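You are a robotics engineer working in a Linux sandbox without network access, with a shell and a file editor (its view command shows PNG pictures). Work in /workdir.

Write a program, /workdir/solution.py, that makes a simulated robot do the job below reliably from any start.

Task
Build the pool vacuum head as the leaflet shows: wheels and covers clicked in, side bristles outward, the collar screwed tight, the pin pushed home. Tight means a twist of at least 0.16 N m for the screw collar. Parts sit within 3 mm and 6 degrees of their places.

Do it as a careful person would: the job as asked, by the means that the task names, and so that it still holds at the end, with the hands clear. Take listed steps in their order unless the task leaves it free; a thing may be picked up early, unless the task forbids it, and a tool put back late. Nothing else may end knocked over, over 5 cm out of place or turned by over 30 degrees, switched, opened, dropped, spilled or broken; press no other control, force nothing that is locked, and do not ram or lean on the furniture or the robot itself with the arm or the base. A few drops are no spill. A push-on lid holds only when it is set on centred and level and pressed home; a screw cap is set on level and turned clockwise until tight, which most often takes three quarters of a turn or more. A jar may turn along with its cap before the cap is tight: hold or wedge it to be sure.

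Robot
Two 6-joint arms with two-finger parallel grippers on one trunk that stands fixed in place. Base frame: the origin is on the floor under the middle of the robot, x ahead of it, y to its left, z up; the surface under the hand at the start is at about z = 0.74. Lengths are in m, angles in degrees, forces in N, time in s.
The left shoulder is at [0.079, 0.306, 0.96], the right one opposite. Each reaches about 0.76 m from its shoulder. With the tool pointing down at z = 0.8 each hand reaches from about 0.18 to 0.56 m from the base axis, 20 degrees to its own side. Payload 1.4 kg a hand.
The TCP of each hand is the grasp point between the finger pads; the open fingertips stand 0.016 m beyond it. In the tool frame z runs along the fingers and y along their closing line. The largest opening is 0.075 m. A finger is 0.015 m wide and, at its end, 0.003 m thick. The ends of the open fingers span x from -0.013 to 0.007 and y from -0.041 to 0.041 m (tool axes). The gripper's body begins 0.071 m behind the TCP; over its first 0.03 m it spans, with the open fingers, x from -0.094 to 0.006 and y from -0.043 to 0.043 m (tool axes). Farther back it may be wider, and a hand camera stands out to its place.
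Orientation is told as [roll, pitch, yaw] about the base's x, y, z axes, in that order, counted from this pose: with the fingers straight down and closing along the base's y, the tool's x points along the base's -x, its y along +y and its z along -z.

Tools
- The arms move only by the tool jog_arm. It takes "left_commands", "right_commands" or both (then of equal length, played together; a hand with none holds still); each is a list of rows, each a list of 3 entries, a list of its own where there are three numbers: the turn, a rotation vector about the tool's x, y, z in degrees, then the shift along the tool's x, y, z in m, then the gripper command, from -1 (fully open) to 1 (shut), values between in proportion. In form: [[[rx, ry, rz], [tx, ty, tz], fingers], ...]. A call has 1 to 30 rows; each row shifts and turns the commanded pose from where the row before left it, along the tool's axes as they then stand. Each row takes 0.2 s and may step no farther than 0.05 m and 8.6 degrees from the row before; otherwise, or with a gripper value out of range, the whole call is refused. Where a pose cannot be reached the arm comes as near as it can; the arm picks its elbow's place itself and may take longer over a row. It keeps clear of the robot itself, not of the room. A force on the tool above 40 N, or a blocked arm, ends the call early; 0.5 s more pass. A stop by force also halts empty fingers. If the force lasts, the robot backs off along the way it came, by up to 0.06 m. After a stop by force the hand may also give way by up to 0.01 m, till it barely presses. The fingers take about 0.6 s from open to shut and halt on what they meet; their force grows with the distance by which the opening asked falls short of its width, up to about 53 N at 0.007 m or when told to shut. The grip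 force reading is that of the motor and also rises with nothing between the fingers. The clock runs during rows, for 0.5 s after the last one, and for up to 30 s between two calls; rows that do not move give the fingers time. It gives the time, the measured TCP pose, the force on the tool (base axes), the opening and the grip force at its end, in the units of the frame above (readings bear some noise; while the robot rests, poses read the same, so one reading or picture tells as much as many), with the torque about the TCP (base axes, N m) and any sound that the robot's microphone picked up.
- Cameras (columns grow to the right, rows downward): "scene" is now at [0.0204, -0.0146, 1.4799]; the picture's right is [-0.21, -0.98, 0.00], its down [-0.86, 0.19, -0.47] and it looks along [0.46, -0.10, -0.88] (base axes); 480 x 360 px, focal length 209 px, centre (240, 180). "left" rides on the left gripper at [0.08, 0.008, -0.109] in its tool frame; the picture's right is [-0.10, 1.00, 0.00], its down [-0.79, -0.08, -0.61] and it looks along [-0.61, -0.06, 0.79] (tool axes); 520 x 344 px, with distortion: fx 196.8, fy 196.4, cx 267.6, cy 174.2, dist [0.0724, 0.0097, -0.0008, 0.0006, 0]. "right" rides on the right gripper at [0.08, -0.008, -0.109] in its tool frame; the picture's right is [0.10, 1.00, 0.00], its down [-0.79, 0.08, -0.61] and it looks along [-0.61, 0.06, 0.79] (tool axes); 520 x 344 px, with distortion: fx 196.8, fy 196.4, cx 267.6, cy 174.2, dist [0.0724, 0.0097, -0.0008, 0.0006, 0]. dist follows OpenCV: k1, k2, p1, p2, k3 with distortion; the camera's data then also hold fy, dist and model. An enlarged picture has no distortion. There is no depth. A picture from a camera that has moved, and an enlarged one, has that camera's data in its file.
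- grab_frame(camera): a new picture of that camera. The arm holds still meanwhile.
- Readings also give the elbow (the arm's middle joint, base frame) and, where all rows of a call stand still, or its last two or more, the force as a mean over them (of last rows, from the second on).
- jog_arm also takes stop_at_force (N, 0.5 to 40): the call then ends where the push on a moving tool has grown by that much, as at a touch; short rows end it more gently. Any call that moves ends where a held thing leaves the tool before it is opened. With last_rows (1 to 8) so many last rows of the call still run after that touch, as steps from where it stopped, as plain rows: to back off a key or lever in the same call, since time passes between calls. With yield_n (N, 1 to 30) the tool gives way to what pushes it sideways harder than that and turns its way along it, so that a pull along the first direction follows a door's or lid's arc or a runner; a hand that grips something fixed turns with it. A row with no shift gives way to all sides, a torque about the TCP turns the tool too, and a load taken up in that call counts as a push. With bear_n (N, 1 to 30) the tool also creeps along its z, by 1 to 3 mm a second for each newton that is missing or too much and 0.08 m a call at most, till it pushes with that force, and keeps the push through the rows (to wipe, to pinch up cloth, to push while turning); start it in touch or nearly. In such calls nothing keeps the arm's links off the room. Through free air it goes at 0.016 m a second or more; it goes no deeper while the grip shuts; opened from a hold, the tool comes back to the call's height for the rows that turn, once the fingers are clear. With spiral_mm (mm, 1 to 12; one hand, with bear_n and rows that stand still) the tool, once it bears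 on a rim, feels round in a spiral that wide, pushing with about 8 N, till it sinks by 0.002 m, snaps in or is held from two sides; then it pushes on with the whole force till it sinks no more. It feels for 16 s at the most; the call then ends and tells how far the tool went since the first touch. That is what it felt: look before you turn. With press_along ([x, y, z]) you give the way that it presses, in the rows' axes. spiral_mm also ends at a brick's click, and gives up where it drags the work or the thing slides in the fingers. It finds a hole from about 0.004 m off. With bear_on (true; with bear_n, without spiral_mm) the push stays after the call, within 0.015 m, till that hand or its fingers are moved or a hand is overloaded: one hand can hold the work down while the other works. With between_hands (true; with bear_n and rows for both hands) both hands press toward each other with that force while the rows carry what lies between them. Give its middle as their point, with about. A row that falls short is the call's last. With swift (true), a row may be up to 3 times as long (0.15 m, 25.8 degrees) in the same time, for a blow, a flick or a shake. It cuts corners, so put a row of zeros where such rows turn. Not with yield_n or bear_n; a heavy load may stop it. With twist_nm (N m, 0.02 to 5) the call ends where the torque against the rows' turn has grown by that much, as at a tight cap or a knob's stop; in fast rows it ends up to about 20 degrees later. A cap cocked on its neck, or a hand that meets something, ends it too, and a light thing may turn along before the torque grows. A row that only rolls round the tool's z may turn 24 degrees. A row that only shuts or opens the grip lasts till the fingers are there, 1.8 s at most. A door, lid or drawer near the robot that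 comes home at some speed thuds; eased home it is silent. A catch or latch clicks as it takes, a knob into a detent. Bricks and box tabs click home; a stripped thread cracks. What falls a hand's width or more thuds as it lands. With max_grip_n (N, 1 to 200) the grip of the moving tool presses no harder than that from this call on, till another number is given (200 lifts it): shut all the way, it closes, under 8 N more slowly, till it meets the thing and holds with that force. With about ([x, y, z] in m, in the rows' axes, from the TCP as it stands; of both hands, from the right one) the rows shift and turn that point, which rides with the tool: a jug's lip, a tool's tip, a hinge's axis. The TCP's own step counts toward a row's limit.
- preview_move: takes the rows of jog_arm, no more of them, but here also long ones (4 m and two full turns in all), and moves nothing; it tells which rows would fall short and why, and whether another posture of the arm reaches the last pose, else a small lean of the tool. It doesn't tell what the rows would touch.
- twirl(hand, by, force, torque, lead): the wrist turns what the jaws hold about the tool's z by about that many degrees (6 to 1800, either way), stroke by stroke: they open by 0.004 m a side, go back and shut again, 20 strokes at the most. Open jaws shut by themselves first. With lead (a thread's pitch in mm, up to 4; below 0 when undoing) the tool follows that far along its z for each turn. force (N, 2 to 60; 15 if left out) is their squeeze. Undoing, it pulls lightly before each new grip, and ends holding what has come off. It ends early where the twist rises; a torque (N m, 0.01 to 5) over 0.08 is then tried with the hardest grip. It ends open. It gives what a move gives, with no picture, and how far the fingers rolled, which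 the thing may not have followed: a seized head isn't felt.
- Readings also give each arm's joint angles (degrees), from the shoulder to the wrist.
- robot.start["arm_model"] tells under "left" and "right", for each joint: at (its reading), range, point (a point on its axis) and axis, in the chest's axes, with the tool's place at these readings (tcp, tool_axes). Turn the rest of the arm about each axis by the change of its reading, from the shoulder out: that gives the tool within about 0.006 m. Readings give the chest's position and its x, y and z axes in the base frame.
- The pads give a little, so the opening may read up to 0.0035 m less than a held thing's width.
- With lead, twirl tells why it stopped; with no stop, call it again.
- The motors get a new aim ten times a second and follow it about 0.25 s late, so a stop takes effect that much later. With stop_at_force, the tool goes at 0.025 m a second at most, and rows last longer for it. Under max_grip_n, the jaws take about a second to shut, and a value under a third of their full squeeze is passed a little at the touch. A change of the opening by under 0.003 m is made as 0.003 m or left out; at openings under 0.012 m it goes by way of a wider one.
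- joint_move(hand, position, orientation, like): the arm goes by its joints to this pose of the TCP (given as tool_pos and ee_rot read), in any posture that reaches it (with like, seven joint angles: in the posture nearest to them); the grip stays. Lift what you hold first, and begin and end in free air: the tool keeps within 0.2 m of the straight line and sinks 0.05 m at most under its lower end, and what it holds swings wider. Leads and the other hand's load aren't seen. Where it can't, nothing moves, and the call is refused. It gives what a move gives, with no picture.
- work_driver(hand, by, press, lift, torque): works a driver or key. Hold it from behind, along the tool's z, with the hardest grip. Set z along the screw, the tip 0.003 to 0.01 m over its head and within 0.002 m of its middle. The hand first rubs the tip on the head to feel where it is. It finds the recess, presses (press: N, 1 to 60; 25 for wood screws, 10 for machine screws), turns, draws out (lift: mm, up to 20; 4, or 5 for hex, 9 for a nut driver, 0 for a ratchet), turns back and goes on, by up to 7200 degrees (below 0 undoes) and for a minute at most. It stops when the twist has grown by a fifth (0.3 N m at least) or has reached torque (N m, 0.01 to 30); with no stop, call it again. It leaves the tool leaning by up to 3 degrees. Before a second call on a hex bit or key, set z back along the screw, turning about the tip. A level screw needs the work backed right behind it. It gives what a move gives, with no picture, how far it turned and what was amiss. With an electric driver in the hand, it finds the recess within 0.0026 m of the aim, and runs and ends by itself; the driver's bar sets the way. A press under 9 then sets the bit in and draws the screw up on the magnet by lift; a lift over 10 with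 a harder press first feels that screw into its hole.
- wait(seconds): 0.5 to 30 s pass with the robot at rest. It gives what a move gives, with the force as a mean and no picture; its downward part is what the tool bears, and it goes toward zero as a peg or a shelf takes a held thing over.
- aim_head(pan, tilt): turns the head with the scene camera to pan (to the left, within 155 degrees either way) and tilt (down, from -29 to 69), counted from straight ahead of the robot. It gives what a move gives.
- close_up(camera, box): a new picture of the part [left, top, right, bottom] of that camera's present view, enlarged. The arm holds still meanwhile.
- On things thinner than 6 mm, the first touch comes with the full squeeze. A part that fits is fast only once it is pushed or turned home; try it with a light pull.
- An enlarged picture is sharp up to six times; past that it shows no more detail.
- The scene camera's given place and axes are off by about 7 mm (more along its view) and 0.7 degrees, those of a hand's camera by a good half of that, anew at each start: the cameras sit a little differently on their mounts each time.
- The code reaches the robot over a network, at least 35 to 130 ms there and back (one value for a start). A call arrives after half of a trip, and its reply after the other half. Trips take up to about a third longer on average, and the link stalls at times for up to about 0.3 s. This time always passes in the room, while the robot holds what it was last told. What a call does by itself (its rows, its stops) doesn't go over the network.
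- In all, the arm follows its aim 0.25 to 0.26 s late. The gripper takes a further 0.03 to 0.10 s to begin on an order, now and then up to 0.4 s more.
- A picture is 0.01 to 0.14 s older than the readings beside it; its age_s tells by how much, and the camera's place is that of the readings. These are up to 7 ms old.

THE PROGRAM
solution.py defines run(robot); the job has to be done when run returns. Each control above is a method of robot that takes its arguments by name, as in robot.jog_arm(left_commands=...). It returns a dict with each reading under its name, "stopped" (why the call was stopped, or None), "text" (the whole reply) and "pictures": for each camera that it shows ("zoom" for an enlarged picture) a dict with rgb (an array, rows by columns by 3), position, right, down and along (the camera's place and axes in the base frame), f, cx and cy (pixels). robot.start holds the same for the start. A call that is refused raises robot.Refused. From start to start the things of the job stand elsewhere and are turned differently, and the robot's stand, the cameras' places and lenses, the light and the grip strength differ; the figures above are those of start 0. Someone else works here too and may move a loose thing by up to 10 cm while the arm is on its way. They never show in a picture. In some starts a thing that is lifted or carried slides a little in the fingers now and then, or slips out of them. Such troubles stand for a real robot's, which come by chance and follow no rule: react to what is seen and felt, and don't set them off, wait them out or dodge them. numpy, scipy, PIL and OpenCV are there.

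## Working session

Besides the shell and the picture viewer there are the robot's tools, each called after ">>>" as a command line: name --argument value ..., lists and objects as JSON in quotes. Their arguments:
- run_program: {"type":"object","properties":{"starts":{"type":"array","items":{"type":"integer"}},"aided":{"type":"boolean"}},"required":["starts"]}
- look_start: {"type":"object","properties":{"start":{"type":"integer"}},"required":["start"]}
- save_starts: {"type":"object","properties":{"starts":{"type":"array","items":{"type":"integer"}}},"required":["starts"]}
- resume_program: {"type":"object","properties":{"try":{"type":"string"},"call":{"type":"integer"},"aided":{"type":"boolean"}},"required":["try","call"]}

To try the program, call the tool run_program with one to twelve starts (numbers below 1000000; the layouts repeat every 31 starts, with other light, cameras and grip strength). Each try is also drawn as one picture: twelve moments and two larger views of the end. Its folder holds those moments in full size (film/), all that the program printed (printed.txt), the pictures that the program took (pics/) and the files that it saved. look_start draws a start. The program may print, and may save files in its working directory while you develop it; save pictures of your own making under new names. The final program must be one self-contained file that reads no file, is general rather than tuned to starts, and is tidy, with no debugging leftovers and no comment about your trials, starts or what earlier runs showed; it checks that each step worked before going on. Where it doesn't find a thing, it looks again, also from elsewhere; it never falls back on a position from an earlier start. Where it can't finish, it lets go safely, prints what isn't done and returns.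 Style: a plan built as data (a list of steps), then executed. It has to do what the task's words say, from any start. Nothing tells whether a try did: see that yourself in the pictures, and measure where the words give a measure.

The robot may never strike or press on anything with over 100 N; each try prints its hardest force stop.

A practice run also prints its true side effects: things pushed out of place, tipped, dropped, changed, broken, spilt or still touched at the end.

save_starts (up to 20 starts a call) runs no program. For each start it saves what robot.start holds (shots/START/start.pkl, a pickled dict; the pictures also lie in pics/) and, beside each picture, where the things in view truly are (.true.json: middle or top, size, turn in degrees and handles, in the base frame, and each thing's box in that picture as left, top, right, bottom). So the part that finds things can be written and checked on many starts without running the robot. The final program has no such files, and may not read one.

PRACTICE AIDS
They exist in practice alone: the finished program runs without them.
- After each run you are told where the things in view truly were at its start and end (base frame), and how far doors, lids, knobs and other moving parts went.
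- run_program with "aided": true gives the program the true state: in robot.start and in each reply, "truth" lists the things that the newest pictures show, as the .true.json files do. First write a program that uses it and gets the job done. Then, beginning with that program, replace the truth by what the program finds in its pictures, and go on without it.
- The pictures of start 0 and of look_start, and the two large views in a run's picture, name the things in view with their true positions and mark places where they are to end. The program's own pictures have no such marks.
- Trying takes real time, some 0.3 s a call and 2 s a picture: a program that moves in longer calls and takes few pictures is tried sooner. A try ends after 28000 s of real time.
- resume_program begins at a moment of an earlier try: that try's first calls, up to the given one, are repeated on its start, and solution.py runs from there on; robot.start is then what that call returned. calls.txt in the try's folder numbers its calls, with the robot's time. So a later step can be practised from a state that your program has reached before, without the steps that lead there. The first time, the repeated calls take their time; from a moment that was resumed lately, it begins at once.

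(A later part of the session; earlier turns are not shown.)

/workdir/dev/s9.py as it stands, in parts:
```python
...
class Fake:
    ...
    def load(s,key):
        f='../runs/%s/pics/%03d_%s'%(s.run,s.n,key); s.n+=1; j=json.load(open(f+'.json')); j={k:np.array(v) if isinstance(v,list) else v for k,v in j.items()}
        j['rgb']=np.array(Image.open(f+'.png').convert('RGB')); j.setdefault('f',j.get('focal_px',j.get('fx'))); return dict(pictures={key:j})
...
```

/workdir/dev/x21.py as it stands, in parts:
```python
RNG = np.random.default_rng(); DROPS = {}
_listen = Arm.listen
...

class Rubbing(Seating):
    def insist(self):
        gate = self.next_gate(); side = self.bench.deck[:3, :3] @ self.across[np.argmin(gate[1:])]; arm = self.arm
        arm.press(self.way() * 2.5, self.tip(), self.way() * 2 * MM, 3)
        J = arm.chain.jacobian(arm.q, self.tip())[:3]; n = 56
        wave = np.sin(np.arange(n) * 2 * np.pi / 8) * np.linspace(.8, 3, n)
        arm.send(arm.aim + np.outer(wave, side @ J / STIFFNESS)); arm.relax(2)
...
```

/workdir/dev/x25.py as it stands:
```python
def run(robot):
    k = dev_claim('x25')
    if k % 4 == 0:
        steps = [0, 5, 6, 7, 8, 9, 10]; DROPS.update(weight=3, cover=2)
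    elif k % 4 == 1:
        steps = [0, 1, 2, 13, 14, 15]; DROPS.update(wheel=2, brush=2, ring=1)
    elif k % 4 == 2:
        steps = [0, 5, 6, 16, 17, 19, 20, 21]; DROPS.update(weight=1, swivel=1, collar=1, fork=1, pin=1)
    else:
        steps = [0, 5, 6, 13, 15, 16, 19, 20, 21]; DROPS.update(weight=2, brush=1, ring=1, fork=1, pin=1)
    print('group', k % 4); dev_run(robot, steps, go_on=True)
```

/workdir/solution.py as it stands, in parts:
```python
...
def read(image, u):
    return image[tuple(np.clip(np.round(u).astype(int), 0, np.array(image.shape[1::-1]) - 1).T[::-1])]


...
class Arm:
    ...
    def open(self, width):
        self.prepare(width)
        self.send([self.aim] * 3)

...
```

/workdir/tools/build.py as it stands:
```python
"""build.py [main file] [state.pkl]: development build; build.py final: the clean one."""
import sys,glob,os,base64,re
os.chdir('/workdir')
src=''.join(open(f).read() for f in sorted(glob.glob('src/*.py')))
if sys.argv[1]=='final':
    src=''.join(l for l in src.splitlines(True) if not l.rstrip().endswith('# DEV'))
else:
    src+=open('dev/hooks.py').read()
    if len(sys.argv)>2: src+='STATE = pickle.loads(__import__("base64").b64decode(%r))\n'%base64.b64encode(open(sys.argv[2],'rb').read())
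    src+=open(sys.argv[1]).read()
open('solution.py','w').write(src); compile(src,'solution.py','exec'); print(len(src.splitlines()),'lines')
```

>>> run_program --starts '[156,157,159,161,163,166,168,170]' --aided true

```text
start 156: the program crashed; ended at 0 s after 0 calls; force stops 0; side effects: none; picture: runs/025_start156/film.png
truly, at the start (base frame, m): vacuum head deck middle [0.381, -0.106, 0.771], turned -90.0 degrees; ballast weight middle [0.278, 0.285, 0.748], turned -24.0 degrees; ballast weight middle [0.387, 0.45, 0.748], turned -81.0 degrees; ballast weight middle [0.335, 0.357, 0.748], turned -68.0 degrees; ballast weight middle [0.626, 0.396, 0.748], turned -109.0 degrees; side brush middle [0.3, -0.452, 0.752], turned -93.0 degrees; side brush middle [0.479, -0.367, 0.752], turned 149.0 degrees; slip ring middle [0.525, 0.025, 0.756], turned -108.0 degrees; hose swivel middle [0.549, -0.109, 0.769], turned -87.0 degrees; pole fork middle [0.561, -0.296, 0.802], turned -109.0 degrees; fork pin middle [0.569, -0.375, 0.748], turned 80.0 degrees; vacuum wheel middle [0.307, 0.095, 0.76], turned 167.0 degrees; weight cover middle [0.269, -0.364, 0.748], turned 57.0 degrees; vacuum wheel middle [0.254, 0.2, 0.76], turned 100.0 degrees; weight cover middle [0.264, -0.571, 0.748], turned 134.0 degrees; vacuum wheel middle [0.591, 0.152, 0.76], turned -34.0 degrees
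truly, at the end (base frame, m): vacuum head deck middle [0.381, -0.106, 0.771], turned -90.0 degrees; ballast weight middle [0.278, 0.285, 0.748], turned -24.0 degrees; ballast weight middle [0.387, 0.45, 0.748], turned -81.0 degrees; ballast weight middle [0.335, 0.357, 0.748], turned -68.0 degrees; ballast weight middle [0.626, 0.396, 0.748], turned -109.0 degrees; side brush middle [0.3, -0.452, 0.752], turned -93.0 degrees; side brush middle [0.479, -0.367, 0.752], turned 149.0 degrees; slip ring middle [0.525, 0.025, 0.756], turned -108.0 degrees; hose swivel middle [0.549, -0.109, 0.769], turned -87.0 degrees; pole fork middle [0.561, -0.296, 0.802], turned -109.0 degrees; fork pin middle [0.569, -0.375, 0.748], turned 80.0 degrees; vacuum wheel middle [0.307, 0.095, 0.76], turned 167.0 degrees; weight cover middle [0.269, -0.364, 0.748], turned 57.0 degrees; vacuum wheel middle [0.254, 0.2, 0.76], turned 100.0 degrees; weight cover middle [0.264, -0.571, 0.748], turned 134.0 degrees; vacuum wheel middle [0.591, 0.152, 0.76], turned -34.0 degrees
Traceback (most recent call last):
  File "solution.py", line 2643, in run
    steps = [0, 5, 6, 13, 15, 16, 19, 20, 21]; DROPS.update(weight=2, brush=1, ring=1, fork=1, pin=1)
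                                               ^^^^^
NameError: name 'DROPS' is not defined

start 157: the program crashed; ended at 0 s after 0 calls; force stops 0; side effects: none; picture: runs/025_start157/film.png
truly, at the start (base frame, m): vacuum head deck middle [0.346, -0.071, 0.771], turned -90.0 degrees; ballast weight middle [0.584, 0.265, 0.748], turned 121.0 degrees; ballast weight middle [0.32, 0.473, 0.748], turned -127.0 degrees; ballast weight middle [0.539, 0.38, 0.748], turned 68.0 degrees; ballast weight middle [0.268, 0.358, 0.748], turned 47.0 degrees; side brush middle [0.243, -0.505, 0.752], turned 28.0 degrees; side brush middle [0.429, -0.388, 0.752], turned -74.0 degrees; slip ring middle [0.52, 0.076, 0.756], turned -86.0 degrees; hose swivel middle [0.462, -0.308, 0.769], turned 166.0 degrees; pole fork middle [0.49, -0.239, 0.802], turned -92.0 degrees; fork pin middle [0.268, -0.318, 0.748], turned -120.0 degrees; vacuum wheel middle [0.435, 0.118, 0.757], turned 174.0 degrees; weight cover middle [0.592, -0.356, 0.748], turned -43.0 degrees; vacuum wheel middle [0.524, 0.194, 0.76], turned -147.0 degrees; weight cover middle [0.338, -0.418, 0.748], turned 49.0 degrees; vacuum wheel middle [0.396, 0.386, 0.76], turned -111.0 degrees
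truly, at the end (base frame, m): vacuum head deck middle [0.346, -0.071, 0.771], turned -90.0 degrees; ballast weight middle [0.584, 0.265, 0.748], turned 121.0 degrees; ballast weight middle [0.32, 0.473, 0.748], turned -127.0 degrees; ballast weight middle [0.539, 0.38, 0.748], turned 68.0 degrees; ballast weight middle [0.268, 0.358, 0.748], turned 47.0 degrees; side brush middle [0.243, -0.505, 0.752], turned 28.0 degrees; side brush middle [0.429, -0.388, 0.752], turned -74.0 degrees; slip ring middle [0.52, 0.076, 0.756], turned -86.0 degrees; hose swivel middle [0.462, -0.308, 0.769], turned 166.0 degrees; pole fork middle [0.49, -0.239, 0.802], turned -92.0 degrees; fork pin middle [0.268, -0.318, 0.748], turned -120.0 degrees; vacuum wheel middle [0.435, 0.118, 0.757], turned 174.0 degrees; weight cover middle [0.592, -0.356, 0.748], turned -43.0 degrees; vacuum wheel middle [0.524, 0.194, 0.76], turned -147.0 degrees; weight cover middle [0.338, -0.418, 0.748], turned 49.0 degrees; vacuum wheel middle [0.396, 0.386, 0.76], turned -111.0 degrees
Traceback (most recent call last):
  File "solution.py", line 2643, in run
    steps = [0, 5, 6, 13, 15, 16, 19, 20, 21]; DROPS.update(weight=2, brush=1, ring=1, fork=1, pin=1)
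                                               ^^^^^
NameError: name 'DROPS' is not defined

start 159: the program crashed; ended at 0 s after 0 calls; force stops 0; side effects: none; picture: runs/025_start159/film.png
truly, at the start (base frame, m): vacuum head deck middle [0.452, -0.035, 0.771], turned -90.0 degrees; ballast weight middle [0.399, 0.461, 0.748], turned -92.0 degrees; ballast weight middle [0.33, 0.288, 0.748], turned -152.0 degrees; ballast weight middle [0.324, 0.167, 0.748], turned -18.0 degrees; ballast weight middle [0.351, 0.38, 0.748], turned 21.0 degrees; side brush middle [0.68, -0.354, 0.752], turned -11.0 degrees; side brush middle [0.482, -0.381, 0.752], turned 147.0 degrees; slip ring middle [0.606, 0.099, 0.756], turned -108.0 degrees; hose swivel middle [0.628, 0.007, 0.769], turned -58.0 degrees; pole fork middle [0.585, -0.216, 0.802], turned -61.0 degrees; fork pin middle [0.549, -0.292, 0.748], turned 163.0 degrees; vacuum wheel middle [0.507, 0.339, 0.76], turned -141.0 degrees; weight cover middle [0.436, -0.462, 0.748], turned -88.0 degrees; vacuum wheel middle [0.581, 0.36, 0.76], turned 54.0 degrees; weight cover middle [0.545, -0.457, 0.748], turned 39.0 degrees; vacuum wheel middle [0.674, 0.283, 0.76], turned 51.0 degrees
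truly, at the end (base frame, m): vacuum head deck middle [0.452, -0.035, 0.771], turned -90.0 degrees; ballast weight middle [0.399, 0.461, 0.748], turned -92.0 degrees; ballast weight middle [0.33, 0.288, 0.748], turned -152.0 degrees; ballast weight middle [0.324, 0.167, 0.748], turned -18.0 degrees; ballast weight middle [0.351, 0.38, 0.748], turned 21.0 degrees; side brush middle [0.68, -0.354, 0.752], turned -11.0 degrees; side brush middle [0.482, -0.381, 0.752], turned 147.0 degrees; slip ring middle [0.606, 0.099, 0.756], turned -108.0 degrees; hose swivel middle [0.628, 0.007, 0.769], turned -58.0 degrees; pole fork middle [0.585, -0.216, 0.802], turned -61.0 degrees; fork pin middle [0.549, -0.292, 0.748], turned 163.0 degrees; vacuum wheel middle [0.507, 0.339, 0.76], turned -141.0 degrees; weight cover middle [0.436, -0.462, 0.748], turned -88.0 degrees; vacuum wheel middle [0.581, 0.36, 0.76], turned 54.0 degrees; weight cover middle [0.545, -0.457, 0.748], turned 39.0 degrees; vacuum wheel middle [0.674, 0.283, 0.76], turned 51.0 degrees
Traceback (most recent call last):
  File "solution.py", line 2641, in run
    steps = [0, 5, 6, 16, 17, 19, 20, 21]; DROPS.update(weight=1, swivel=1, collar=1, fork=1, pin=1)
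                                           ^^^^^
NameError: name 'DROPS' is not defined

start 161: the program crashed; ended at 0 s after 0 calls; force stops 0; side effects: none; picture: runs/025_start161/film.png
truly, at the start (base frame, m): vacuum head deck middle [0.381, 0.106, 0.771], turned -90.0 degrees; ballast weight middle [0.608, 0.43, 0.748], turned 26.0 degrees; ballast weight middle [0.31, 0.528, 0.748], turned -80.0 degrees; ballast weight middle [0.247, 0.317, 0.748], turned 143.0 degrees; ballast weight middle [0.349, 0.6, 0.748], turned -174.0 degrees; side brush middle [0.297, -0.322, 0.752], turned -80.0 degrees; side brush middle [0.488, -0.364, 0.752], turned -48.0 degrees; slip ring middle [0.537, 0.244, 0.756], turned -86.0 degrees; hose swivel middle [0.557, 0.146, 0.769], turned -100.0 degrees; pole fork middle [0.538, -0.053, 0.802], turned -70.0 degrees; fork pin middle [0.241, -0.117, 0.748], turned 125.0 degrees; vacuum wheel middle [0.272, 0.437, 0.76], turned 147.0 degrees; weight cover middle [0.576, -0.154, 0.748], turned 124.0 degrees; vacuum wheel middle [0.376, 0.376, 0.766], turned -90.0 degrees; weight cover middle [0.492, -0.12, 0.748], turned -55.0 degrees; vacuum wheel middle [0.394, 0.673, 0.76], turned -134.0 degrees
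truly, at the end (base frame, m): vacuum head deck middle [0.381, 0.106, 0.771], turned -90.0 degrees; ballast weight middle [0.608, 0.43, 0.748], turned 26.0 degrees; ballast weight middle [0.31, 0.528, 0.748], turned -80.0 degrees; ballast weight middle [0.247, 0.317, 0.748], turned 143.0 degrees; ballast weight middle [0.349, 0.6, 0.748], turned -174.0 degrees; side brush middle [0.297, -0.322, 0.752], turned -80.0 degrees; side brush middle [0.488, -0.364, 0.752], turned -48.0 degrees; slip ring middle [0.537, 0.244, 0.756], turned -86.0 degrees; hose swivel middle [0.557, 0.146, 0.769], turned -100.0 degrees; pole fork middle [0.538, -0.053, 0.802], turned -70.0 degrees; fork pin middle [0.241, -0.117, 0.748], turned 125.0 degrees; vacuum wheel middle [0.272, 0.437, 0.76], turned 147.0 degrees; weight cover middle [0.576, -0.154, 0.748], turned 124.0 degrees; vacuum wheel middle [0.376, 0.376, 0.766], turned -90.0 degrees; weight cover middle [0.492, -0.12, 0.748], turned -55.0 degrees; vacuum wheel middle [0.394, 0.673, 0.76], turned -134.0 degrees
Traceback (most recent call last):
  File "solution.py", line 2639, in run
    steps = [0, 1, 2, 13, 14, 15]; DROPS.update(wheel=2, brush=2, ring=1)
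                                   ^^^^^
NameError: name 'DROPS' is not defined

start 163: the program crashed; ended at 0 s after 0 calls; force stops 0; side effects: none; picture: runs/025_start163/film.png
truly, at the start (base frame, m): vacuum head deck middle [0.416, 0.0, 0.771], turned -90.0 degrees; ballast weight middle [0.331, 0.54, 0.748], turned 53.0 degrees; ballast weight middle [0.714, 0.326, 0.748], turned 0.0 degrees; ballast weight middle [0.591, 0.376, 0.748], turned 160.0 degrees; ballast weight middle [0.532, 0.501, 0.748], turned 172.0 degrees; side brush middle [0.513, -0.444, 0.752], turned 178.0 degrees; side brush middle [0.392, -0.309, 0.752], turned -64.0 degrees; slip ring middle [0.577, 0.137, 0.756], turned -108.0 degrees; hose swivel middle [0.581, 0.024, 0.769], turned -61.0 degrees; pole fork middle [0.562, -0.195, 0.802], turned -83.0 degrees; fork pin middle [0.491, -0.238, 0.748], turned 139.0 degrees; vacuum wheel middle [0.484, 0.389, 0.76], turned -96.0 degrees; weight cover middle [0.307, -0.208, 0.748], turned -68.0 degrees; vacuum wheel middle [0.362, 0.45, 0.76], turned -121.0 degrees; weight cover middle [0.617, -0.298, 0.748], turned 102.0 degrees; vacuum wheel middle [0.632, 0.248, 0.76], turned -153.0 degrees
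truly, at the end (base frame, m): vacuum head deck middle [0.416, 0.0, 0.771], turned -90.0 degrees; ballast weight middle [0.331, 0.54, 0.748], turned 53.0 degrees; ballast weight middle [0.714, 0.326, 0.748], turned 0.0 degrees; ballast weight middle [0.591, 0.376, 0.748], turned 160.0 degrees; ballast weight middle [0.532, 0.501, 0.748], turned 172.0 degrees; side brush middle [0.513, -0.444, 0.752], turned 178.0 degrees; side brush middle [0.392, -0.309, 0.752], turned -64.0 degrees; slip ring middle [0.577, 0.137, 0.756], turned -108.0 degrees; hose swivel middle [0.581, 0.024, 0.769], turned -61.0 degrees; pole fork middle [0.562, -0.195, 0.802], turned -83.0 degrees; fork pin middle [0.491, -0.238, 0.748], turned 139.0 degrees; vacuum wheel middle [0.484, 0.389, 0.76], turned -96.0 degrees; weight cover middle [0.307, -0.208, 0.748], turned -68.0 degrees; vacuum wheel middle [0.362, 0.45, 0.76], turned -121.0 degrees; weight cover middle [0.617, -0.298, 0.748], turned 102.0 degrees; vacuum wheel middle [0.632, 0.248, 0.76], turned -153.0 degrees
Traceback (most recent call last):
  File "solution.py", line 2637, in run
    steps = [0, 5, 6, 7, 8, 9, 10]; DROPS.update(weight=3, cover=2)
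                                    ^^^^^
NameError: name 'DROPS' is not defined

start 166: the program crashed; ended at 0 s after 0 calls; force stops 0; side effects: none; picture: runs/025_start166/film.png
truly, at the start (base frame, m): vacuum head deck middle [0.381, 0.035, 0.771], turned -90.0 degrees; ballast weight middle [0.232, 0.342, 0.748], turned 77.0 degrees; ballast weight middle [0.442, 0.509, 0.748], turned 68.0 degrees; ballast weight middle [0.606, 0.385, 0.748], turned -147.0 degrees; ballast weight middle [0.546, 0.423, 0.748], turned -111.0 degrees; side brush middle [0.269, -0.372, 0.752], turned -97.0 degrees; side brush middle [0.456, -0.365, 0.752], turned 139.0 degrees; slip ring middle [0.538, 0.177, 0.756], turned -80.0 degrees; hose swivel middle [0.48, 0.052, 0.769], turned -99.0 degrees; pole fork middle [0.544, -0.155, 0.802], turned -106.0 degrees; fork pin middle [0.642, -0.281, 0.748], turned -147.0 degrees; vacuum wheel middle [0.291, 0.384, 0.76], turned 124.0 degrees; weight cover middle [0.28, -0.176, 0.748], turned -59.0 degrees; vacuum wheel middle [0.614, 0.286, 0.76], turned 76.0 degrees; weight cover middle [0.333, -0.255, 0.748], turned -1.0 degrees; vacuum wheel middle [0.269, 0.483, 0.76], turned 64.0 degrees
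truly, at the end (base frame, m): vacuum head deck middle [0.381, 0.035, 0.771], turned -90.0 degrees; ballast weight middle [0.232, 0.342, 0.748], turned 77.0 degrees; ballast weight middle [0.442, 0.509, 0.748], turned 68.0 degrees; ballast weight middle [0.606, 0.385, 0.748], turned -147.0 degrees; ballast weight middle [0.546, 0.423, 0.748], turned -111.0 degrees; side brush middle [0.269, -0.372, 0.752], turned -97.0 degrees; side brush middle [0.456, -0.365, 0.752], turned 139.0 degrees; slip ring middle [0.538, 0.177, 0.756], turned -80.0 degrees; hose swivel middle [0.48, 0.052, 0.769], turned -99.0 degrees; pole fork middle [0.544, -0.155, 0.802], turned -106.0 degrees; fork pin middle [0.642, -0.281, 0.748], turned -147.0 degrees; vacuum wheel middle [0.291, 0.384, 0.76], turned 124.0 degrees; weight cover middle [0.28, -0.176, 0.748], turned -59.0 degrees; vacuum wheel middle [0.614, 0.286, 0.76], turned 76.0 degrees; weight cover middle [0.333, -0.255, 0.748], turned -1.0 degrees; vacuum wheel middle [0.269, 0.483, 0.76], turned 64.0 degrees
Traceback (most recent call last):
  File "solution.py", line 2641, in run
    steps = [0, 5, 6, 16, 17, 19, 20, 21]; DROPS.update(weight=1, swivel=1, collar=1, fork=1, pin=1)
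                                           ^^^^^
NameError: name 'DROPS' is not defined

start 168: the program crashed; ended at 0 s after 0 calls; force stops 0; side effects: none; picture: runs/025_start168/film.png
truly, at the start (base frame, m): vacuum head deck middle [0.346, 0.0, 0.771], turned -90.0 degrees; ballast weight middle [0.389, 0.338, 0.748], turned 8.0 degrees; ballast weight middle [0.316, 0.453, 0.748], turned -61.0 degrees; ballast weight middle [0.614, 0.289, 0.748], turned -42.0 degrees; ballast weight middle [0.555, 0.432, 0.748], turned 41.0 degrees; side brush middle [0.59, -0.488, 0.752], turned -91.0 degrees; side brush middle [0.354, -0.559, 0.752], turned -129.0 degrees; slip ring middle [0.495, 0.14, 0.756], turned -88.0 degrees; hose swivel middle [0.536, 0.066, 0.769], turned -97.0 degrees; pole fork middle [0.474, -0.183, 0.802], turned -104.0 degrees; fork pin middle [0.361, -0.444, 0.748], turned 15.0 degrees; vacuum wheel middle [0.456, 0.424, 0.76], turned 164.0 degrees; weight cover middle [0.426, -0.274, 0.748], turned -4.0 degrees; vacuum wheel middle [0.216, 0.425, 0.76], turned 139.0 degrees; weight cover middle [0.268, -0.463, 0.748], turned 164.0 degrees; vacuum wheel middle [0.442, 0.208, 0.76], turned -140.0 degrees
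truly, at the end (base frame, m): vacuum head deck middle [0.346, 0.0, 0.771], turned -90.0 degrees; ballast weight middle [0.389, 0.338, 0.748], turned 8.0 degrees; ballast weight middle [0.316, 0.453, 0.748], turned -61.0 degrees; ballast weight middle [0.614, 0.289, 0.748], turned -42.0 degrees; ballast weight middle [0.555, 0.432, 0.748], turned 41.0 degrees; side brush middle [0.59, -0.488, 0.752], turned -91.0 degrees; side brush middle [0.354, -0.559, 0.752], turned -129.0 degrees; slip ring middle [0.495, 0.14, 0.756], turned -88.0 degrees; hose swivel middle [0.536, 0.066, 0.769], turned -97.0 degrees; pole fork middle [0.474, -0.183, 0.802], turned -104.0 degrees; fork pin middle [0.361, -0.444, 0.748], turned 15.0 degrees; vacuum wheel middle [0.456, 0.424, 0.76], turned 164.0 degrees; weight cover middle [0.426, -0.274, 0.748], turned -4.0 degrees; vacuum wheel middle [0.216, 0.425, 0.76], turned 139.0 degrees; weight cover middle [0.268, -0.463, 0.748], turned 164.0 degrees; vacuum wheel middle [0.442, 0.208, 0.76], turned -140.0 degrees
Traceback (most recent call last):
  File "solution.py", line 2639, in run
    steps = [0, 1, 2, 13, 14, 15]; DROPS.update(wheel=2, brush=2, ring=1)
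                                   ^^^^^
NameError: name 'DROPS' is not defined

start 170: the program crashed; ended at 0 s after 0 calls; force stops 0; side effects: none; picture: runs/025_start170/film.png
truly, at the start (base frame, m): vacuum head deck middle [0.381, -0.177, 0.771], turned -90.0 degrees; ballast weight middle [0.261, 0.13, 0.748], turned -11.0 degrees; ballast weight middle [0.27, 0.265, 0.748], turned -75.0 degrees; ballast weight middle [0.467, 0.257, 0.748], turned -125.0 degrees; ballast weight middle [0.489, 0.373, 0.748], turned -160.0 degrees; side brush middle [0.484, -0.622, 0.752], turned -60.0 degrees; side brush middle [0.492, -0.467, 0.752], turned -159.0 degrees; slip ring middle [0.537, -0.052, 0.756], turned -94.0 degrees; hose swivel middle [0.62, 0.109, 0.769], turned -130.0 degrees; pole fork middle [0.545, -0.349, 0.802], turned -117.0 degrees; vacuum wheel middle [0.241, 0.029, 0.76], turned 149.0 degrees; weight cover middle [0.286, -0.423, 0.748], turned -78.0 degrees; vacuum wheel middle [0.408, 0.304, 0.76], turned -72.0 degrees; vacuum wheel middle [0.513, -0.008, 0.76], turned 0.0 degrees; weight cover middle [0.326, -0.539, 0.748], turned -143.0 degrees; vacuum wheel middle [0.583, 0.247, 0.76], turned 47.0 degrees
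truly, at the end (base frame, m): vacuum head deck middle [0.381, -0.177, 0.771], turned -90.0 degrees; ballast weight middle [0.261, 0.13, 0.748], turned -11.0 degrees; ballast weight middle [0.27, 0.265, 0.748], turned -75.0 degrees; ballast weight middle [0.467, 0.257, 0.748], turned -125.0 degrees; ballast weight middle [0.489, 0.373, 0.748], turned -160.0 degrees; side brush middle [0.484, -0.622, 0.752], turned -60.0 degrees; side brush middle [0.492, -0.467, 0.752], turned -159.0 degrees; slip ring middle [0.537, -0.052, 0.756], turned -94.0 degrees; hose swivel middle [0.62, 0.109, 0.769], turned -130.0 degrees; pole fork middle [0.545, -0.349, 0.802], turned -117.0 degrees; vacuum wheel middle [0.241, 0.029, 0.76], turned 149.0 degrees; weight cover middle [0.286, -0.423, 0.748], turned -78.0 degrees; vacuum wheel middle [0.408, 0.304, 0.76], turned -72.0 degrees; vacuum wheel middle [0.513, -0.008, 0.76], turned 0.0 degrees; weight cover middle [0.326, -0.539, 0.748], turned -143.0 degrees; vacuum wheel middle [0.583, 0.247, 0.76], turned 47.0 degrees
Traceback (most recent call last):
  File "solution.py", line 2637, in run
    steps = [0, 5, 6, 7, 8, 9, 10]; DROPS.update(weight=3, cover=2)
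                                    ^^^^^
NameError: name 'DROPS' is not defined
```

```bash
cd /workdir; python - <<'EOF'
s = open('dev/x21.py').read()
head = s[:s.index('class Rubbing')]
head = head[head.index('RNG = np.random'):] if 'RNG = np.random' in head else head
body = open('dev/x25.py').read()
open('dev/x25.py', 'w').write(head + body)
EOF
cat > tools/smoke.py <<'EOF'
"""Runs solution.py against a robot that has no controls, to catch slips of the pen."""
import runpy, pickle, os, glob, tempfile
before = set(glob.glob('/tmp/claim_*'))
g = runpy.run_path('/workdir/solution.py')
class R:
    class Refused(Exception): pass
    start = pickle.load(open('/workdir/shots/1/start.pkl', 'rb'))
    def __getattr__(s, k):
        def f(**kw): print('first call', k); raise SystemExit
        return f
os.chdir(tempfile.mkdtemp())
for _ in range(4):
    try: g['run'](R())
    except SystemExit: pass
for f in set(glob.glob('/tmp/claim_*')) - before: os.remove(f)
EOF
head -8 dev/x25.py; python tools/build.py dev/x25.py; rm -f /tmp/claim_x25_*; python tools/smoke.py; python -m pyflakes solution.py 2>&1 | head; ls /tmp/claim_x25* 2>&1 | head -2
```

```text
RNG = np.random.default_rng(); DROPS = {}
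_listen = Arm.listen
def listen(arm, reply):
    if reply.get('truth'): DEV['truth'] = reply['truth']
    _listen(arm, reply)
Arm.listen = listen
_travel = Worker.travel
def travel(w, goal):
2675 lines
group 0
first call joint_move
group 1
first call joint_move
group 2
first call joint_move
group 3
first call joint_move
python3.13: No module named pyflakes
ls: cannot access '/tmp/claim_x25*': No such file or directory
```

>>> run_program --starts '[156,157,159,161,163,166,168,170]' --aided true

```text
start 156: the program ran to its end; ended at 1356 s after 617 calls; force stops 0; side effects: none; picture: runs/026_start156/film.png
truly, at the start (base frame, m): vacuum head deck middle [0.381, -0.106, 0.771], turned -90.0 degrees; ballast weight middle [0.278, 0.285, 0.748], turned -24.0 degrees; ballast weight middle [0.387, 0.45, 0.748], turned -81.0 degrees; ballast weight middle [0.335, 0.357, 0.748], turned -68.0 degrees; ballast weight middle [0.626, 0.396, 0.748], turned -109.0 degrees; side brush middle [0.3, -0.452, 0.752], turned -93.0 degrees; side brush middle [0.479, -0.367, 0.752], turned 149.0 degrees; slip ring middle [0.525, 0.025, 0.756], turned -108.0 degrees; hose swivel middle [0.549, -0.109, 0.769], turned -87.0 degrees; pole fork middle [0.561, -0.296, 0.802], turned -109.0 degrees; fork pin middle [0.569, -0.375, 0.748], turned 80.0 degrees; vacuum wheel middle [0.307, 0.095, 0.76], turned 167.0 degrees; weight cover middle [0.269, -0.364, 0.748], turned 57.0 degrees; vacuum wheel middle [0.254, 0.2, 0.76], turned 100.0 degrees; weight cover middle [0.264, -0.571, 0.748], turned 134.0 degrees; vacuum wheel middle [0.591, 0.152, 0.76], turned -34.0 degrees
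truly, at the end (base frame, m): vacuum head deck middle [0.376, -0.108, 0.771], turned -90.0 degrees; ballast weight middle [0.278, 0.285, 0.748], turned -24.0 degrees; ballast weight middle [0.387, 0.45, 0.748], turned -81.0 degrees; ballast weight middle [0.335, 0.357, 0.748], turned -68.0 degrees; ballast weight middle [0.626, 0.396, 0.748], turned -109.0 degrees; side brush middle [0.378, 0.068, 0.768], turned 89.0 degrees; side brush middle [0.375, -0.283, 0.768], turned -90.0 degrees; slip ring middle [0.376, -0.108, 0.792], turned 131.0 degrees; hose swivel middle [0.549, -0.109, 0.769], turned -87.0 degrees; pole fork middle [0.561, -0.296, 0.802], turned -109.0 degrees; fork pin middle [0.569, -0.375, 0.748], turned 80.0 degrees; vacuum wheel middle [0.339, -0.242, 0.761], turned -90.0 degrees; weight cover middle [0.269, -0.364, 0.748], turned 57.0 degrees; vacuum wheel middle [0.411, -0.242, 0.761], turned 90.0 degrees; weight cover middle [0.264, -0.571, 0.748], turned 134.0 degrees; vacuum wheel middle [0.591, 0.152, 0.76], turned -34.0 degrees
group 1

start 157: the program ran to its end; ended at 1820 s after 1051 calls; force stops 0; side effects: none; picture: runs/026_start157/film.png
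truly, at the start (base frame, m): vacuum head deck middle [0.346, -0.071, 0.771], turned -90.0 degrees; ballast weight middle [0.584, 0.265, 0.748], turned 121.0 degrees; ballast weight middle [0.32, 0.473, 0.748], turned -127.0 degrees; ballast weight middle [0.539, 0.38, 0.748], turned 68.0 degrees; ballast weight middle [0.268, 0.358, 0.748], turned 47.0 degrees; side brush middle [0.243, -0.505, 0.752], turned 28.0 degrees; side brush middle [0.429, -0.388, 0.752], turned -74.0 degrees; slip ring middle [0.52, 0.076, 0.756], turned -86.0 degrees; hose swivel middle [0.462, -0.308, 0.769], turned 166.0 degrees; pole fork middle [0.49, -0.239, 0.802], turned -92.0 degrees; fork pin middle [0.268, -0.318, 0.748], turned -120.0 degrees; vacuum wheel middle [0.435, 0.118, 0.757], turned 174.0 degrees; weight cover middle [0.592, -0.356, 0.748], turned -43.0 degrees; vacuum wheel middle [0.524, 0.194, 0.76], turned -147.0 degrees; weight cover middle [0.338, -0.418, 0.748], turned 49.0 degrees; vacuum wheel middle [0.396, 0.386, 0.76], turned -111.0 degrees
truly, at the end (base frame, m): vacuum head deck middle [0.345, -0.07, 0.771], turned -90.0 degrees; ballast weight middle [0.584, 0.265, 0.748], turned 121.0 degrees; ballast weight middle [0.381, -0.147, 0.764], turned 90.0 degrees; ballast weight middle [0.309, -0.147, 0.764], turned 90.0 degrees; ballast weight middle [0.268, 0.358, 0.748], turned 47.0 degrees; side brush middle [0.429, -0.388, 0.752], turned -74.0 degrees; slip ring middle [0.52, 0.076, 0.756], turned -86.0 degrees; hose swivel middle [0.344, -0.07, 0.819], turned -137.0 degrees; pole fork middle [0.399, -0.07, 0.818], turned -90.0 degrees; fork pin middle [0.398, -0.078, 0.79], turned -90.0 degrees; vacuum wheel middle [0.435, 0.118, 0.757],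 turned 174.0 degrees; weight cover middle [0.592, -0.356, 0.748], turned -43.0 degrees; vacuum wheel middle [0.524, 0.194, 0.76], turned -147.0 degrees; weight cover middle [0.338, -0.418, 0.748], turned 49.0 degrees; vacuum wheel middle [0.394, 0.332, 0.757], turned 79.0 degrees; vacuum wheel middle [0.455, 0.474, 0.76], turned 124.0 degrees
group 2
FAILED fit the collar Trouble('the collar is not in its seat')

start 159: the program ran to its end; ended at 2318 s after 1100 calls; force stops 0; side effects: none; picture: runs/026_start159/film.png
truly, at the start (base frame, m): vacuum head deck middle [0.452, -0.035, 0.771], turned -90.0 degrees; ballast weight middle [0.399, 0.461, 0.748], turned -92.0 degrees; ballast weight middle [0.33, 0.288, 0.748], turned -152.0 degrees; ballast weight middle [0.324, 0.167, 0.748], turned -18.0 degrees; ballast weight middle [0.351, 0.38, 0.748], turned 21.0 degrees; side brush middle [0.68, -0.354, 0.752], turned -11.0 degrees; side brush middle [0.482, -0.381, 0.752], turned 147.0 degrees; slip ring middle [0.606, 0.099, 0.756], turned -108.0 degrees; hose swivel middle [0.628, 0.007, 0.769], turned -58.0 degrees; pole fork middle [0.585, -0.216, 0.802], turned -61.0 degrees; fork pin middle [0.549, -0.292, 0.748], turned 163.0 degrees; vacuum wheel middle [0.507, 0.339, 0.76], turned -141.0 degrees; weight cover middle [0.436, -0.462, 0.748], turned -88.0 degrees; vacuum wheel middle [0.581, 0.36, 0.76], turned 54.0 degrees; weight cover middle [0.545, -0.457, 0.748], turned 39.0 degrees; vacuum wheel middle [0.674, 0.283, 0.76], turned 51.0 degrees
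truly, at the end (base frame, m): vacuum head deck middle [0.453, -0.036, 0.771], turned -90.0 degrees; ballast weight middle [0.399, 0.461, 0.748], turned -92.0 degrees; ballast weight middle [0.33, 0.288, 0.748], turned -152.0 degrees; ballast weight middle [0.488, -0.114, 0.764], turned -90.0 degrees; ballast weight middle [0.416, -0.112, 0.764], turned -90.0 degrees; side brush middle [0.617, -0.168, 0.768], turned -20.0 degrees; side brush middle [0.453, 0.14, 0.768], turned 90.0 degrees; hose swivel middle [0.453, -0.036, 0.824], turned -131.0 degrees; pole fork middle [0.422, -0.018, 0.771], turned 141.0 degrees; fork pin middle [0.53, -0.165, 0.764], turned -166.0 degrees; vacuum wheel middle [0.507, 0.339, 0.76], turned -141.0 degrees; weight cover middle [0.436, -0.462, 0.748], turned -88.0 degrees; vacuum wheel middle [0.581, 0.36, 0.76], turned 54.0 degrees; weight cover middle [0.545, -0.457, 0.748], turned 39.0 degrees; vacuum wheel middle [0.674, 0.283, 0.76], turned 51.0 degrees; weight cover middle [0.357, -0.291, 0.748], turned 174.0 degrees
group 3
FAILED fit the fork Lost('the fork is not where it was')
FAILED push the pin home Trouble('the pin is out of reach')

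start 161: the program ran to its end; ended at 1491 s after 653 calls; force stops 0; side effects: none; picture: runs/026_start161/film.png
truly, at the start (base frame, m): vacuum head deck middle [0.381, 0.106, 0.771], turned -90.0 degrees; ballast weight middle [0.608, 0.43, 0.748], turned 26.0 degrees; ballast weight middle [0.31, 0.528, 0.748], turned -80.0 degrees; ballast weight middle [0.247, 0.317, 0.748], turned 143.0 degrees; ballast weight middle [0.349, 0.6, 0.748], turned -174.0 degrees; side brush middle [0.297, -0.322, 0.752], turned -80.0 degrees; side brush middle [0.488, -0.364, 0.752], turned -48.0 degrees; slip ring middle [0.537, 0.244, 0.756], turned -86.0 degrees; hose swivel middle [0.557, 0.146, 0.769], turned -100.0 degrees; pole fork middle [0.538, -0.053, 0.802], turned -70.0 degrees; fork pin middle [0.241, -0.117, 0.748], turned 125.0 degrees; vacuum wheel middle [0.272, 0.437, 0.76], turned 147.0 degrees; weight cover middle [0.576, -0.154, 0.748], turned 124.0 degrees; vacuum wheel middle [0.376, 0.376, 0.766], turned -90.0 degrees; weight cover middle [0.492, -0.12, 0.748], turned -55.0 degrees; vacuum wheel middle [0.394, 0.673, 0.76], turned -134.0 degrees
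truly, at the end (base frame, m): vacuum head deck middle [0.381, 0.107, 0.771], turned -90.0 degrees; ballast weight middle [0.345, 0.185, 0.764], turned -90.0 degrees; ballast weight middle [0.345, 0.03, 0.764], turned -90.0 degrees; ballast weight middle [0.417, 0.184, 0.764], turned -90.0 degrees; ballast weight middle [0.417, 0.031, 0.764], turned 90.0 degrees; side brush middle [0.297, -0.322, 0.752], turned -80.0 degrees; side brush middle [0.488, -0.364, 0.752], turned -48.0 degrees; slip ring middle [0.537, 0.244, 0.756], turned -86.0 degrees; hose swivel middle [0.557, 0.146, 0.769], turned -100.0 degrees; pole fork middle [0.538, -0.053, 0.802], turned -70.0 degrees; fork pin middle [0.241, -0.117, 0.748], turned 125.0 degrees; vacuum wheel middle [0.272, 0.437, 0.76], turned 147.0 degrees; weight cover middle [0.576, -0.154, 0.748], turned 124.0 degrees; vacuum wheel middle [0.376, 0.376, 0.766], turned -90.0 degrees; weight cover middle [0.492, -0.12, 0.748], turned -55.0 degrees; vacuum wheel middle [0.394, 0.673, 0.76], turned -134.0 degrees
group 0
FAILED fit the cover no. 1 Trouble('the cover is out of reach')
FAILED fit the cover no. 2 Trouble('the cover is out of reach')

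start 163: the program ran to its end; ended at 687 s after 464 calls; force stops 0; side effects: none; picture: runs/026_start163/film.png
truly, at the start (base frame, m): vacuum head deck middle [0.416, 0.0, 0.771], turned -90.0 degrees; ballast weight middle [0.331, 0.54, 0.748], turned 53.0 degrees; ballast weight middle [0.714, 0.326, 0.748], turned 0.0 degrees; ballast weight middle [0.591, 0.376, 0.748], turned 160.0 degrees; ballast weight middle [0.532, 0.501, 0.748], turned 172.0 degrees; side brush middle [0.513, -0.444, 0.752], turned 178.0 degrees; side brush middle [0.392, -0.309, 0.752], turned -64.0 degrees; slip ring middle [0.577, 0.137, 0.756], turned -108.0 degrees; hose swivel middle [0.581, 0.024, 0.769], turned -61.0 degrees; pole fork middle [0.562, -0.195, 0.802], turned -83.0 degrees; fork pin middle [0.491, -0.238, 0.748], turned 139.0 degrees; vacuum wheel middle [0.484, 0.389, 0.76], turned -96.0 degrees; weight cover middle [0.307, -0.208, 0.748], turned -68.0 degrees; vacuum wheel middle [0.362, 0.45, 0.76], turned -121.0 degrees; weight cover middle [0.617, -0.298, 0.748], turned 102.0 degrees; vacuum wheel middle [0.632, 0.248, 0.76], turned -153.0 degrees
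truly, at the end (base frame, m): vacuum head deck middle [0.416, 0.001, 0.771], turned -90.0 degrees; ballast weight middle [0.261, 0.228, 0.755], turned 1.0 degrees; ballast weight middle [0.714, 0.326, 0.748], turned 0.0 degrees; ballast weight middle [0.591, 0.376, 0.748], turned 160.0 degrees; ballast weight middle [0.532, 0.501, 0.748], turned 172.0 degrees; side brush middle [0.513, -0.444, 0.752], turned 178.0 degrees; side brush middle [0.392, -0.309, 0.752], turned -64.0 degrees; slip ring middle [0.577, 0.137, 0.756], turned -108.0 degrees; hose swivel middle [0.581, 0.024, 0.769], turned -61.0 degrees; pole fork middle [0.562, -0.195, 0.802], turned -83.0 degrees; fork pin middle [0.491, -0.238, 0.748], turned 139.0 degrees; vacuum wheel middle [0.484, 0.389, 0.76], turned -96.0 degrees; weight cover middle [0.307, -0.208, 0.748], turned -68.0 degrees; vacuum wheel middle [0.362, 0.45, 0.76], turned -121.0 degrees; weight cover middle [0.617, -0.298, 0.748], turned 102.0 degrees; vacuum wheel middle [0.632, 0.248, 0.76], turned -153.0 degrees
group 2
FAILED fit the weight no. 1 Halted('left hand out of reach, approached as far as the arm can')
FAILED fit the weight no. 2 Halted('left hand out of reach, approached as far as the arm can')
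FAILED fit the swivel Halted('left hand out of reach, approached as far as the arm can')
FAILED fit the collar Halted('left hand out of reach, approached as far as the arm can')
FAILED fit the fork Halted('left hand out of reach, approached as far as the arm can')
FAILED push the pin home IndexError('list index out of range')

start 166: the program ran to its end; ended at 2761 s after 1353 calls; force stops 0; side effects: none; picture: runs/026_start166/film.png
truly, at the start (base frame, m): vacuum head deck middle [0.381, 0.035, 0.771], turned -90.0 degrees; ballast weight middle [0.232, 0.342, 0.748], turned 77.0 degrees; ballast weight middle [0.442, 0.509, 0.748], turned 68.0 degrees; ballast weight middle [0.606, 0.385, 0.748], turned -147.0 degrees; ballast weight middle [0.546, 0.423, 0.748], turned -111.0 degrees; side brush middle [0.269, -0.372, 0.752], turned -97.0 degrees; side brush middle [0.456, -0.365, 0.752], turned 139.0 degrees; slip ring middle [0.538, 0.177, 0.756], turned -80.0 degrees; hose swivel middle [0.48, 0.052, 0.769], turned -99.0 degrees; pole fork middle [0.544, -0.155, 0.802], turned -106.0 degrees; fork pin middle [0.642, -0.281, 0.748], turned -147.0 degrees; vacuum wheel middle [0.291, 0.384, 0.76], turned 124.0 degrees; weight cover middle [0.28, -0.176, 0.748], turned -59.0 degrees; vacuum wheel middle [0.614, 0.286, 0.76], turned 76.0 degrees; weight cover middle [0.333, -0.255, 0.748], turned -1.0 degrees; vacuum wheel middle [0.269, 0.483, 0.76], turned 64.0 degrees
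truly, at the end (base frame, m): vacuum head deck middle [0.369, 0.049, 0.771], turned -90.0 degrees; ballast weight middle [0.232, 0.342, 0.748], turned 77.0 degrees; ballast weight middle [0.333, -0.028, 0.764], turned -90.0 degrees; ballast weight middle [0.606, 0.385, 0.748], turned -147.0 degrees; ballast weight middle [0.405, -0.028, 0.764], turned 90.0 degrees; side brush middle [0.37, 0.225, 0.768], turned 90.0 degrees; slip ring middle [0.37, 0.05, 0.792], turned 108.0 degrees; hose swivel middle [0.369, 0.049, 0.824], turned -101.0 degrees; pole fork middle [0.533, 0.13, 0.754], turned 86.0 degrees; fork pin middle [0.423, 0.043, 0.789], turned -90.0 degrees; vacuum wheel middle [0.291, 0.384, 0.76], turned 124.0 degrees; weight cover middle [0.278, -0.176, 0.748], turned -57.0 degrees; vacuum wheel middle [0.614, 0.286, 0.76], turned 76.0 degrees; weight cover middle [0.328, -0.274, 0.748], turned -5.0 degrees; vacuum wheel middle [0.269, 0.483, 0.76], turned 64.0 degrees; vacuum wheel middle [0.454, 0.427, 0.76], turned 48.0 degrees
group 3
FAILED fit the fork Lost('the fork is not where it was')

start 168: the program ran to its end; ended at 1497 s after 705 calls; force stops 0; side effects: none; picture: runs/026_start168/film.png
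truly, at the start (base frame, m): vacuum head deck middle [0.346, 0.0, 0.771], turned -90.0 degrees; ballast weight middle [0.389, 0.338, 0.748], turned 8.0 degrees; ballast weight middle [0.316, 0.453, 0.748], turned -61.0 degrees; ballast weight middle [0.614, 0.289, 0.748], turned -42.0 degrees; ballast weight middle [0.555, 0.432, 0.748], turned 41.0 degrees; side brush middle [0.59, -0.488, 0.752], turned -91.0 degrees; side brush middle [0.354, -0.559, 0.752], turned -129.0 degrees; slip ring middle [0.495, 0.14, 0.756], turned -88.0 degrees; hose swivel middle [0.536, 0.066, 0.769], turned -97.0 degrees; pole fork middle [0.474, -0.183, 0.802], turned -104.0 degrees; fork pin middle [0.361, -0.444, 0.748], turned 15.0 degrees; vacuum wheel middle [0.456, 0.424, 0.76], turned 164.0 degrees; weight cover middle [0.426, -0.274, 0.748], turned -4.0 degrees; vacuum wheel middle [0.216, 0.425, 0.76], turned 139.0 degrees; weight cover middle [0.268, -0.463, 0.748], turned 164.0 degrees; vacuum wheel middle [0.442, 0.208, 0.76], turned -140.0 degrees
truly, at the end (base frame, m): vacuum head deck middle [0.343, 0.002, 0.771], turned -91.0 degrees; ballast weight middle [0.389, 0.338, 0.748], turned 8.0 degrees; ballast weight middle [0.316, 0.453, 0.748], turned -61.0 degrees; ballast weight middle [0.555, 0.432, 0.748], turned 41.0 degrees; side brush middle [0.341, -0.174, 0.768], turned -90.0 degrees; side brush middle [0.344, 0.177, 0.768], turned 89.0 degrees; slip ring middle [0.342, 0.002, 0.792], turned 16.0 degrees; hose swivel middle [0.536, 0.066, 0.769], turned -97.0 degrees; pole fork middle [0.474, -0.183, 0.802], turned -104.0 degrees; fork pin middle [0.361, -0.444, 0.748], turned 15.0 degrees; vacuum wheel middle [0.305, -0.132, 0.761], turned -91.0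 degrees; weight cover middle [0.426, -0.274, 0.748], turned -4.0 degrees; vacuum wheel middle [0.216, 0.425, 0.76], turned 139.0 degrees; weight cover middle [0.268, -0.463, 0.748], turned 164.0 degrees; vacuum wheel middle [0.377, -0.132, 0.761], turned -90.0 degrees; weight cover middle [0.287, -0.289, 0.748], turned -153.0 degrees
group 1

start 170: the program ran to its end; ended at 1106 s after 580 calls; force stops 0; side effects: none; picture: runs/026_start170/film.png
truly, at the start (base frame, m): vacuum head deck middle [0.381, -0.177, 0.771], turned -90.0 degrees; ballast weight middle [0.261, 0.13, 0.748], turned -11.0 degrees; ballast weight middle [0.27, 0.265, 0.748], turned -75.0 degrees; ballast weight middle [0.467, 0.257, 0.748], turned -125.0 degrees; ballast weight middle [0.489, 0.373, 0.748], turned -160.0 degrees; side brush middle [0.484, -0.622, 0.752], turned -60.0 degrees; side brush middle [0.492, -0.467, 0.752], turned -159.0 degrees; slip ring middle [0.537, -0.052, 0.756], turned -94.0 degrees; hose swivel middle [0.62, 0.109, 0.769], turned -130.0 degrees; pole fork middle [0.545, -0.349, 0.802], turned -117.0 degrees; vacuum wheel middle [0.241, 0.029, 0.76], turned 149.0 degrees; weight cover middle [0.286, -0.423, 0.748], turned -78.0 degrees; vacuum wheel middle [0.408, 0.304, 0.76], turned -72.0 degrees; vacuum wheel middle [0.513, -0.008, 0.76], turned 0.0 degrees; weight cover middle [0.326, -0.539, 0.748], turned -143.0 degrees; vacuum wheel middle [0.583, 0.247, 0.76], turned 47.0 degrees
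truly, at the end (base frame, m): vacuum head deck middle [0.38, -0.177, 0.771], turned -90.0 degrees; ballast weight middle [0.343, -0.253, 0.764], turned -90.0 degrees; ballast weight middle [0.415, -0.254, 0.764], turned -90.0 degrees; ballast weight middle [0.344, -0.1, 0.764], turned 90.0 degrees; ballast weight middle [0.416, -0.1, 0.764], turned 90.0 degrees; slip ring middle [0.537, -0.052, 0.756], turned -94.0 degrees; hose swivel middle [0.62, 0.109, 0.769], turned -130.0 degrees; vacuum wheel middle [0.241, 0.029, 0.76], turned 149.0 degrees; vacuum wheel middle [0.408, 0.304, 0.76], turned -72.0 degrees; weight cover middle [0.254, -0.718, 0.748], turned -36.0 degrees; vacuum wheel middle [0.513, -0.008, 0.76], turned 0.0 degrees; weight cover middle [0.344, -0.1, 0.769], turned -90.0 degrees; vacuum wheel middle [0.583, 0.247, 0.76], turned 47.0 degrees; weight cover middle [0.416, -0.1, 0.769], turned -90.0 degrees; screw collar middle [0.514, -0.228, 0.752], turned -78.0 degrees; ring rest middle [0.537, -0.052, 0.747], turned -4.0 degrees
group 0
```

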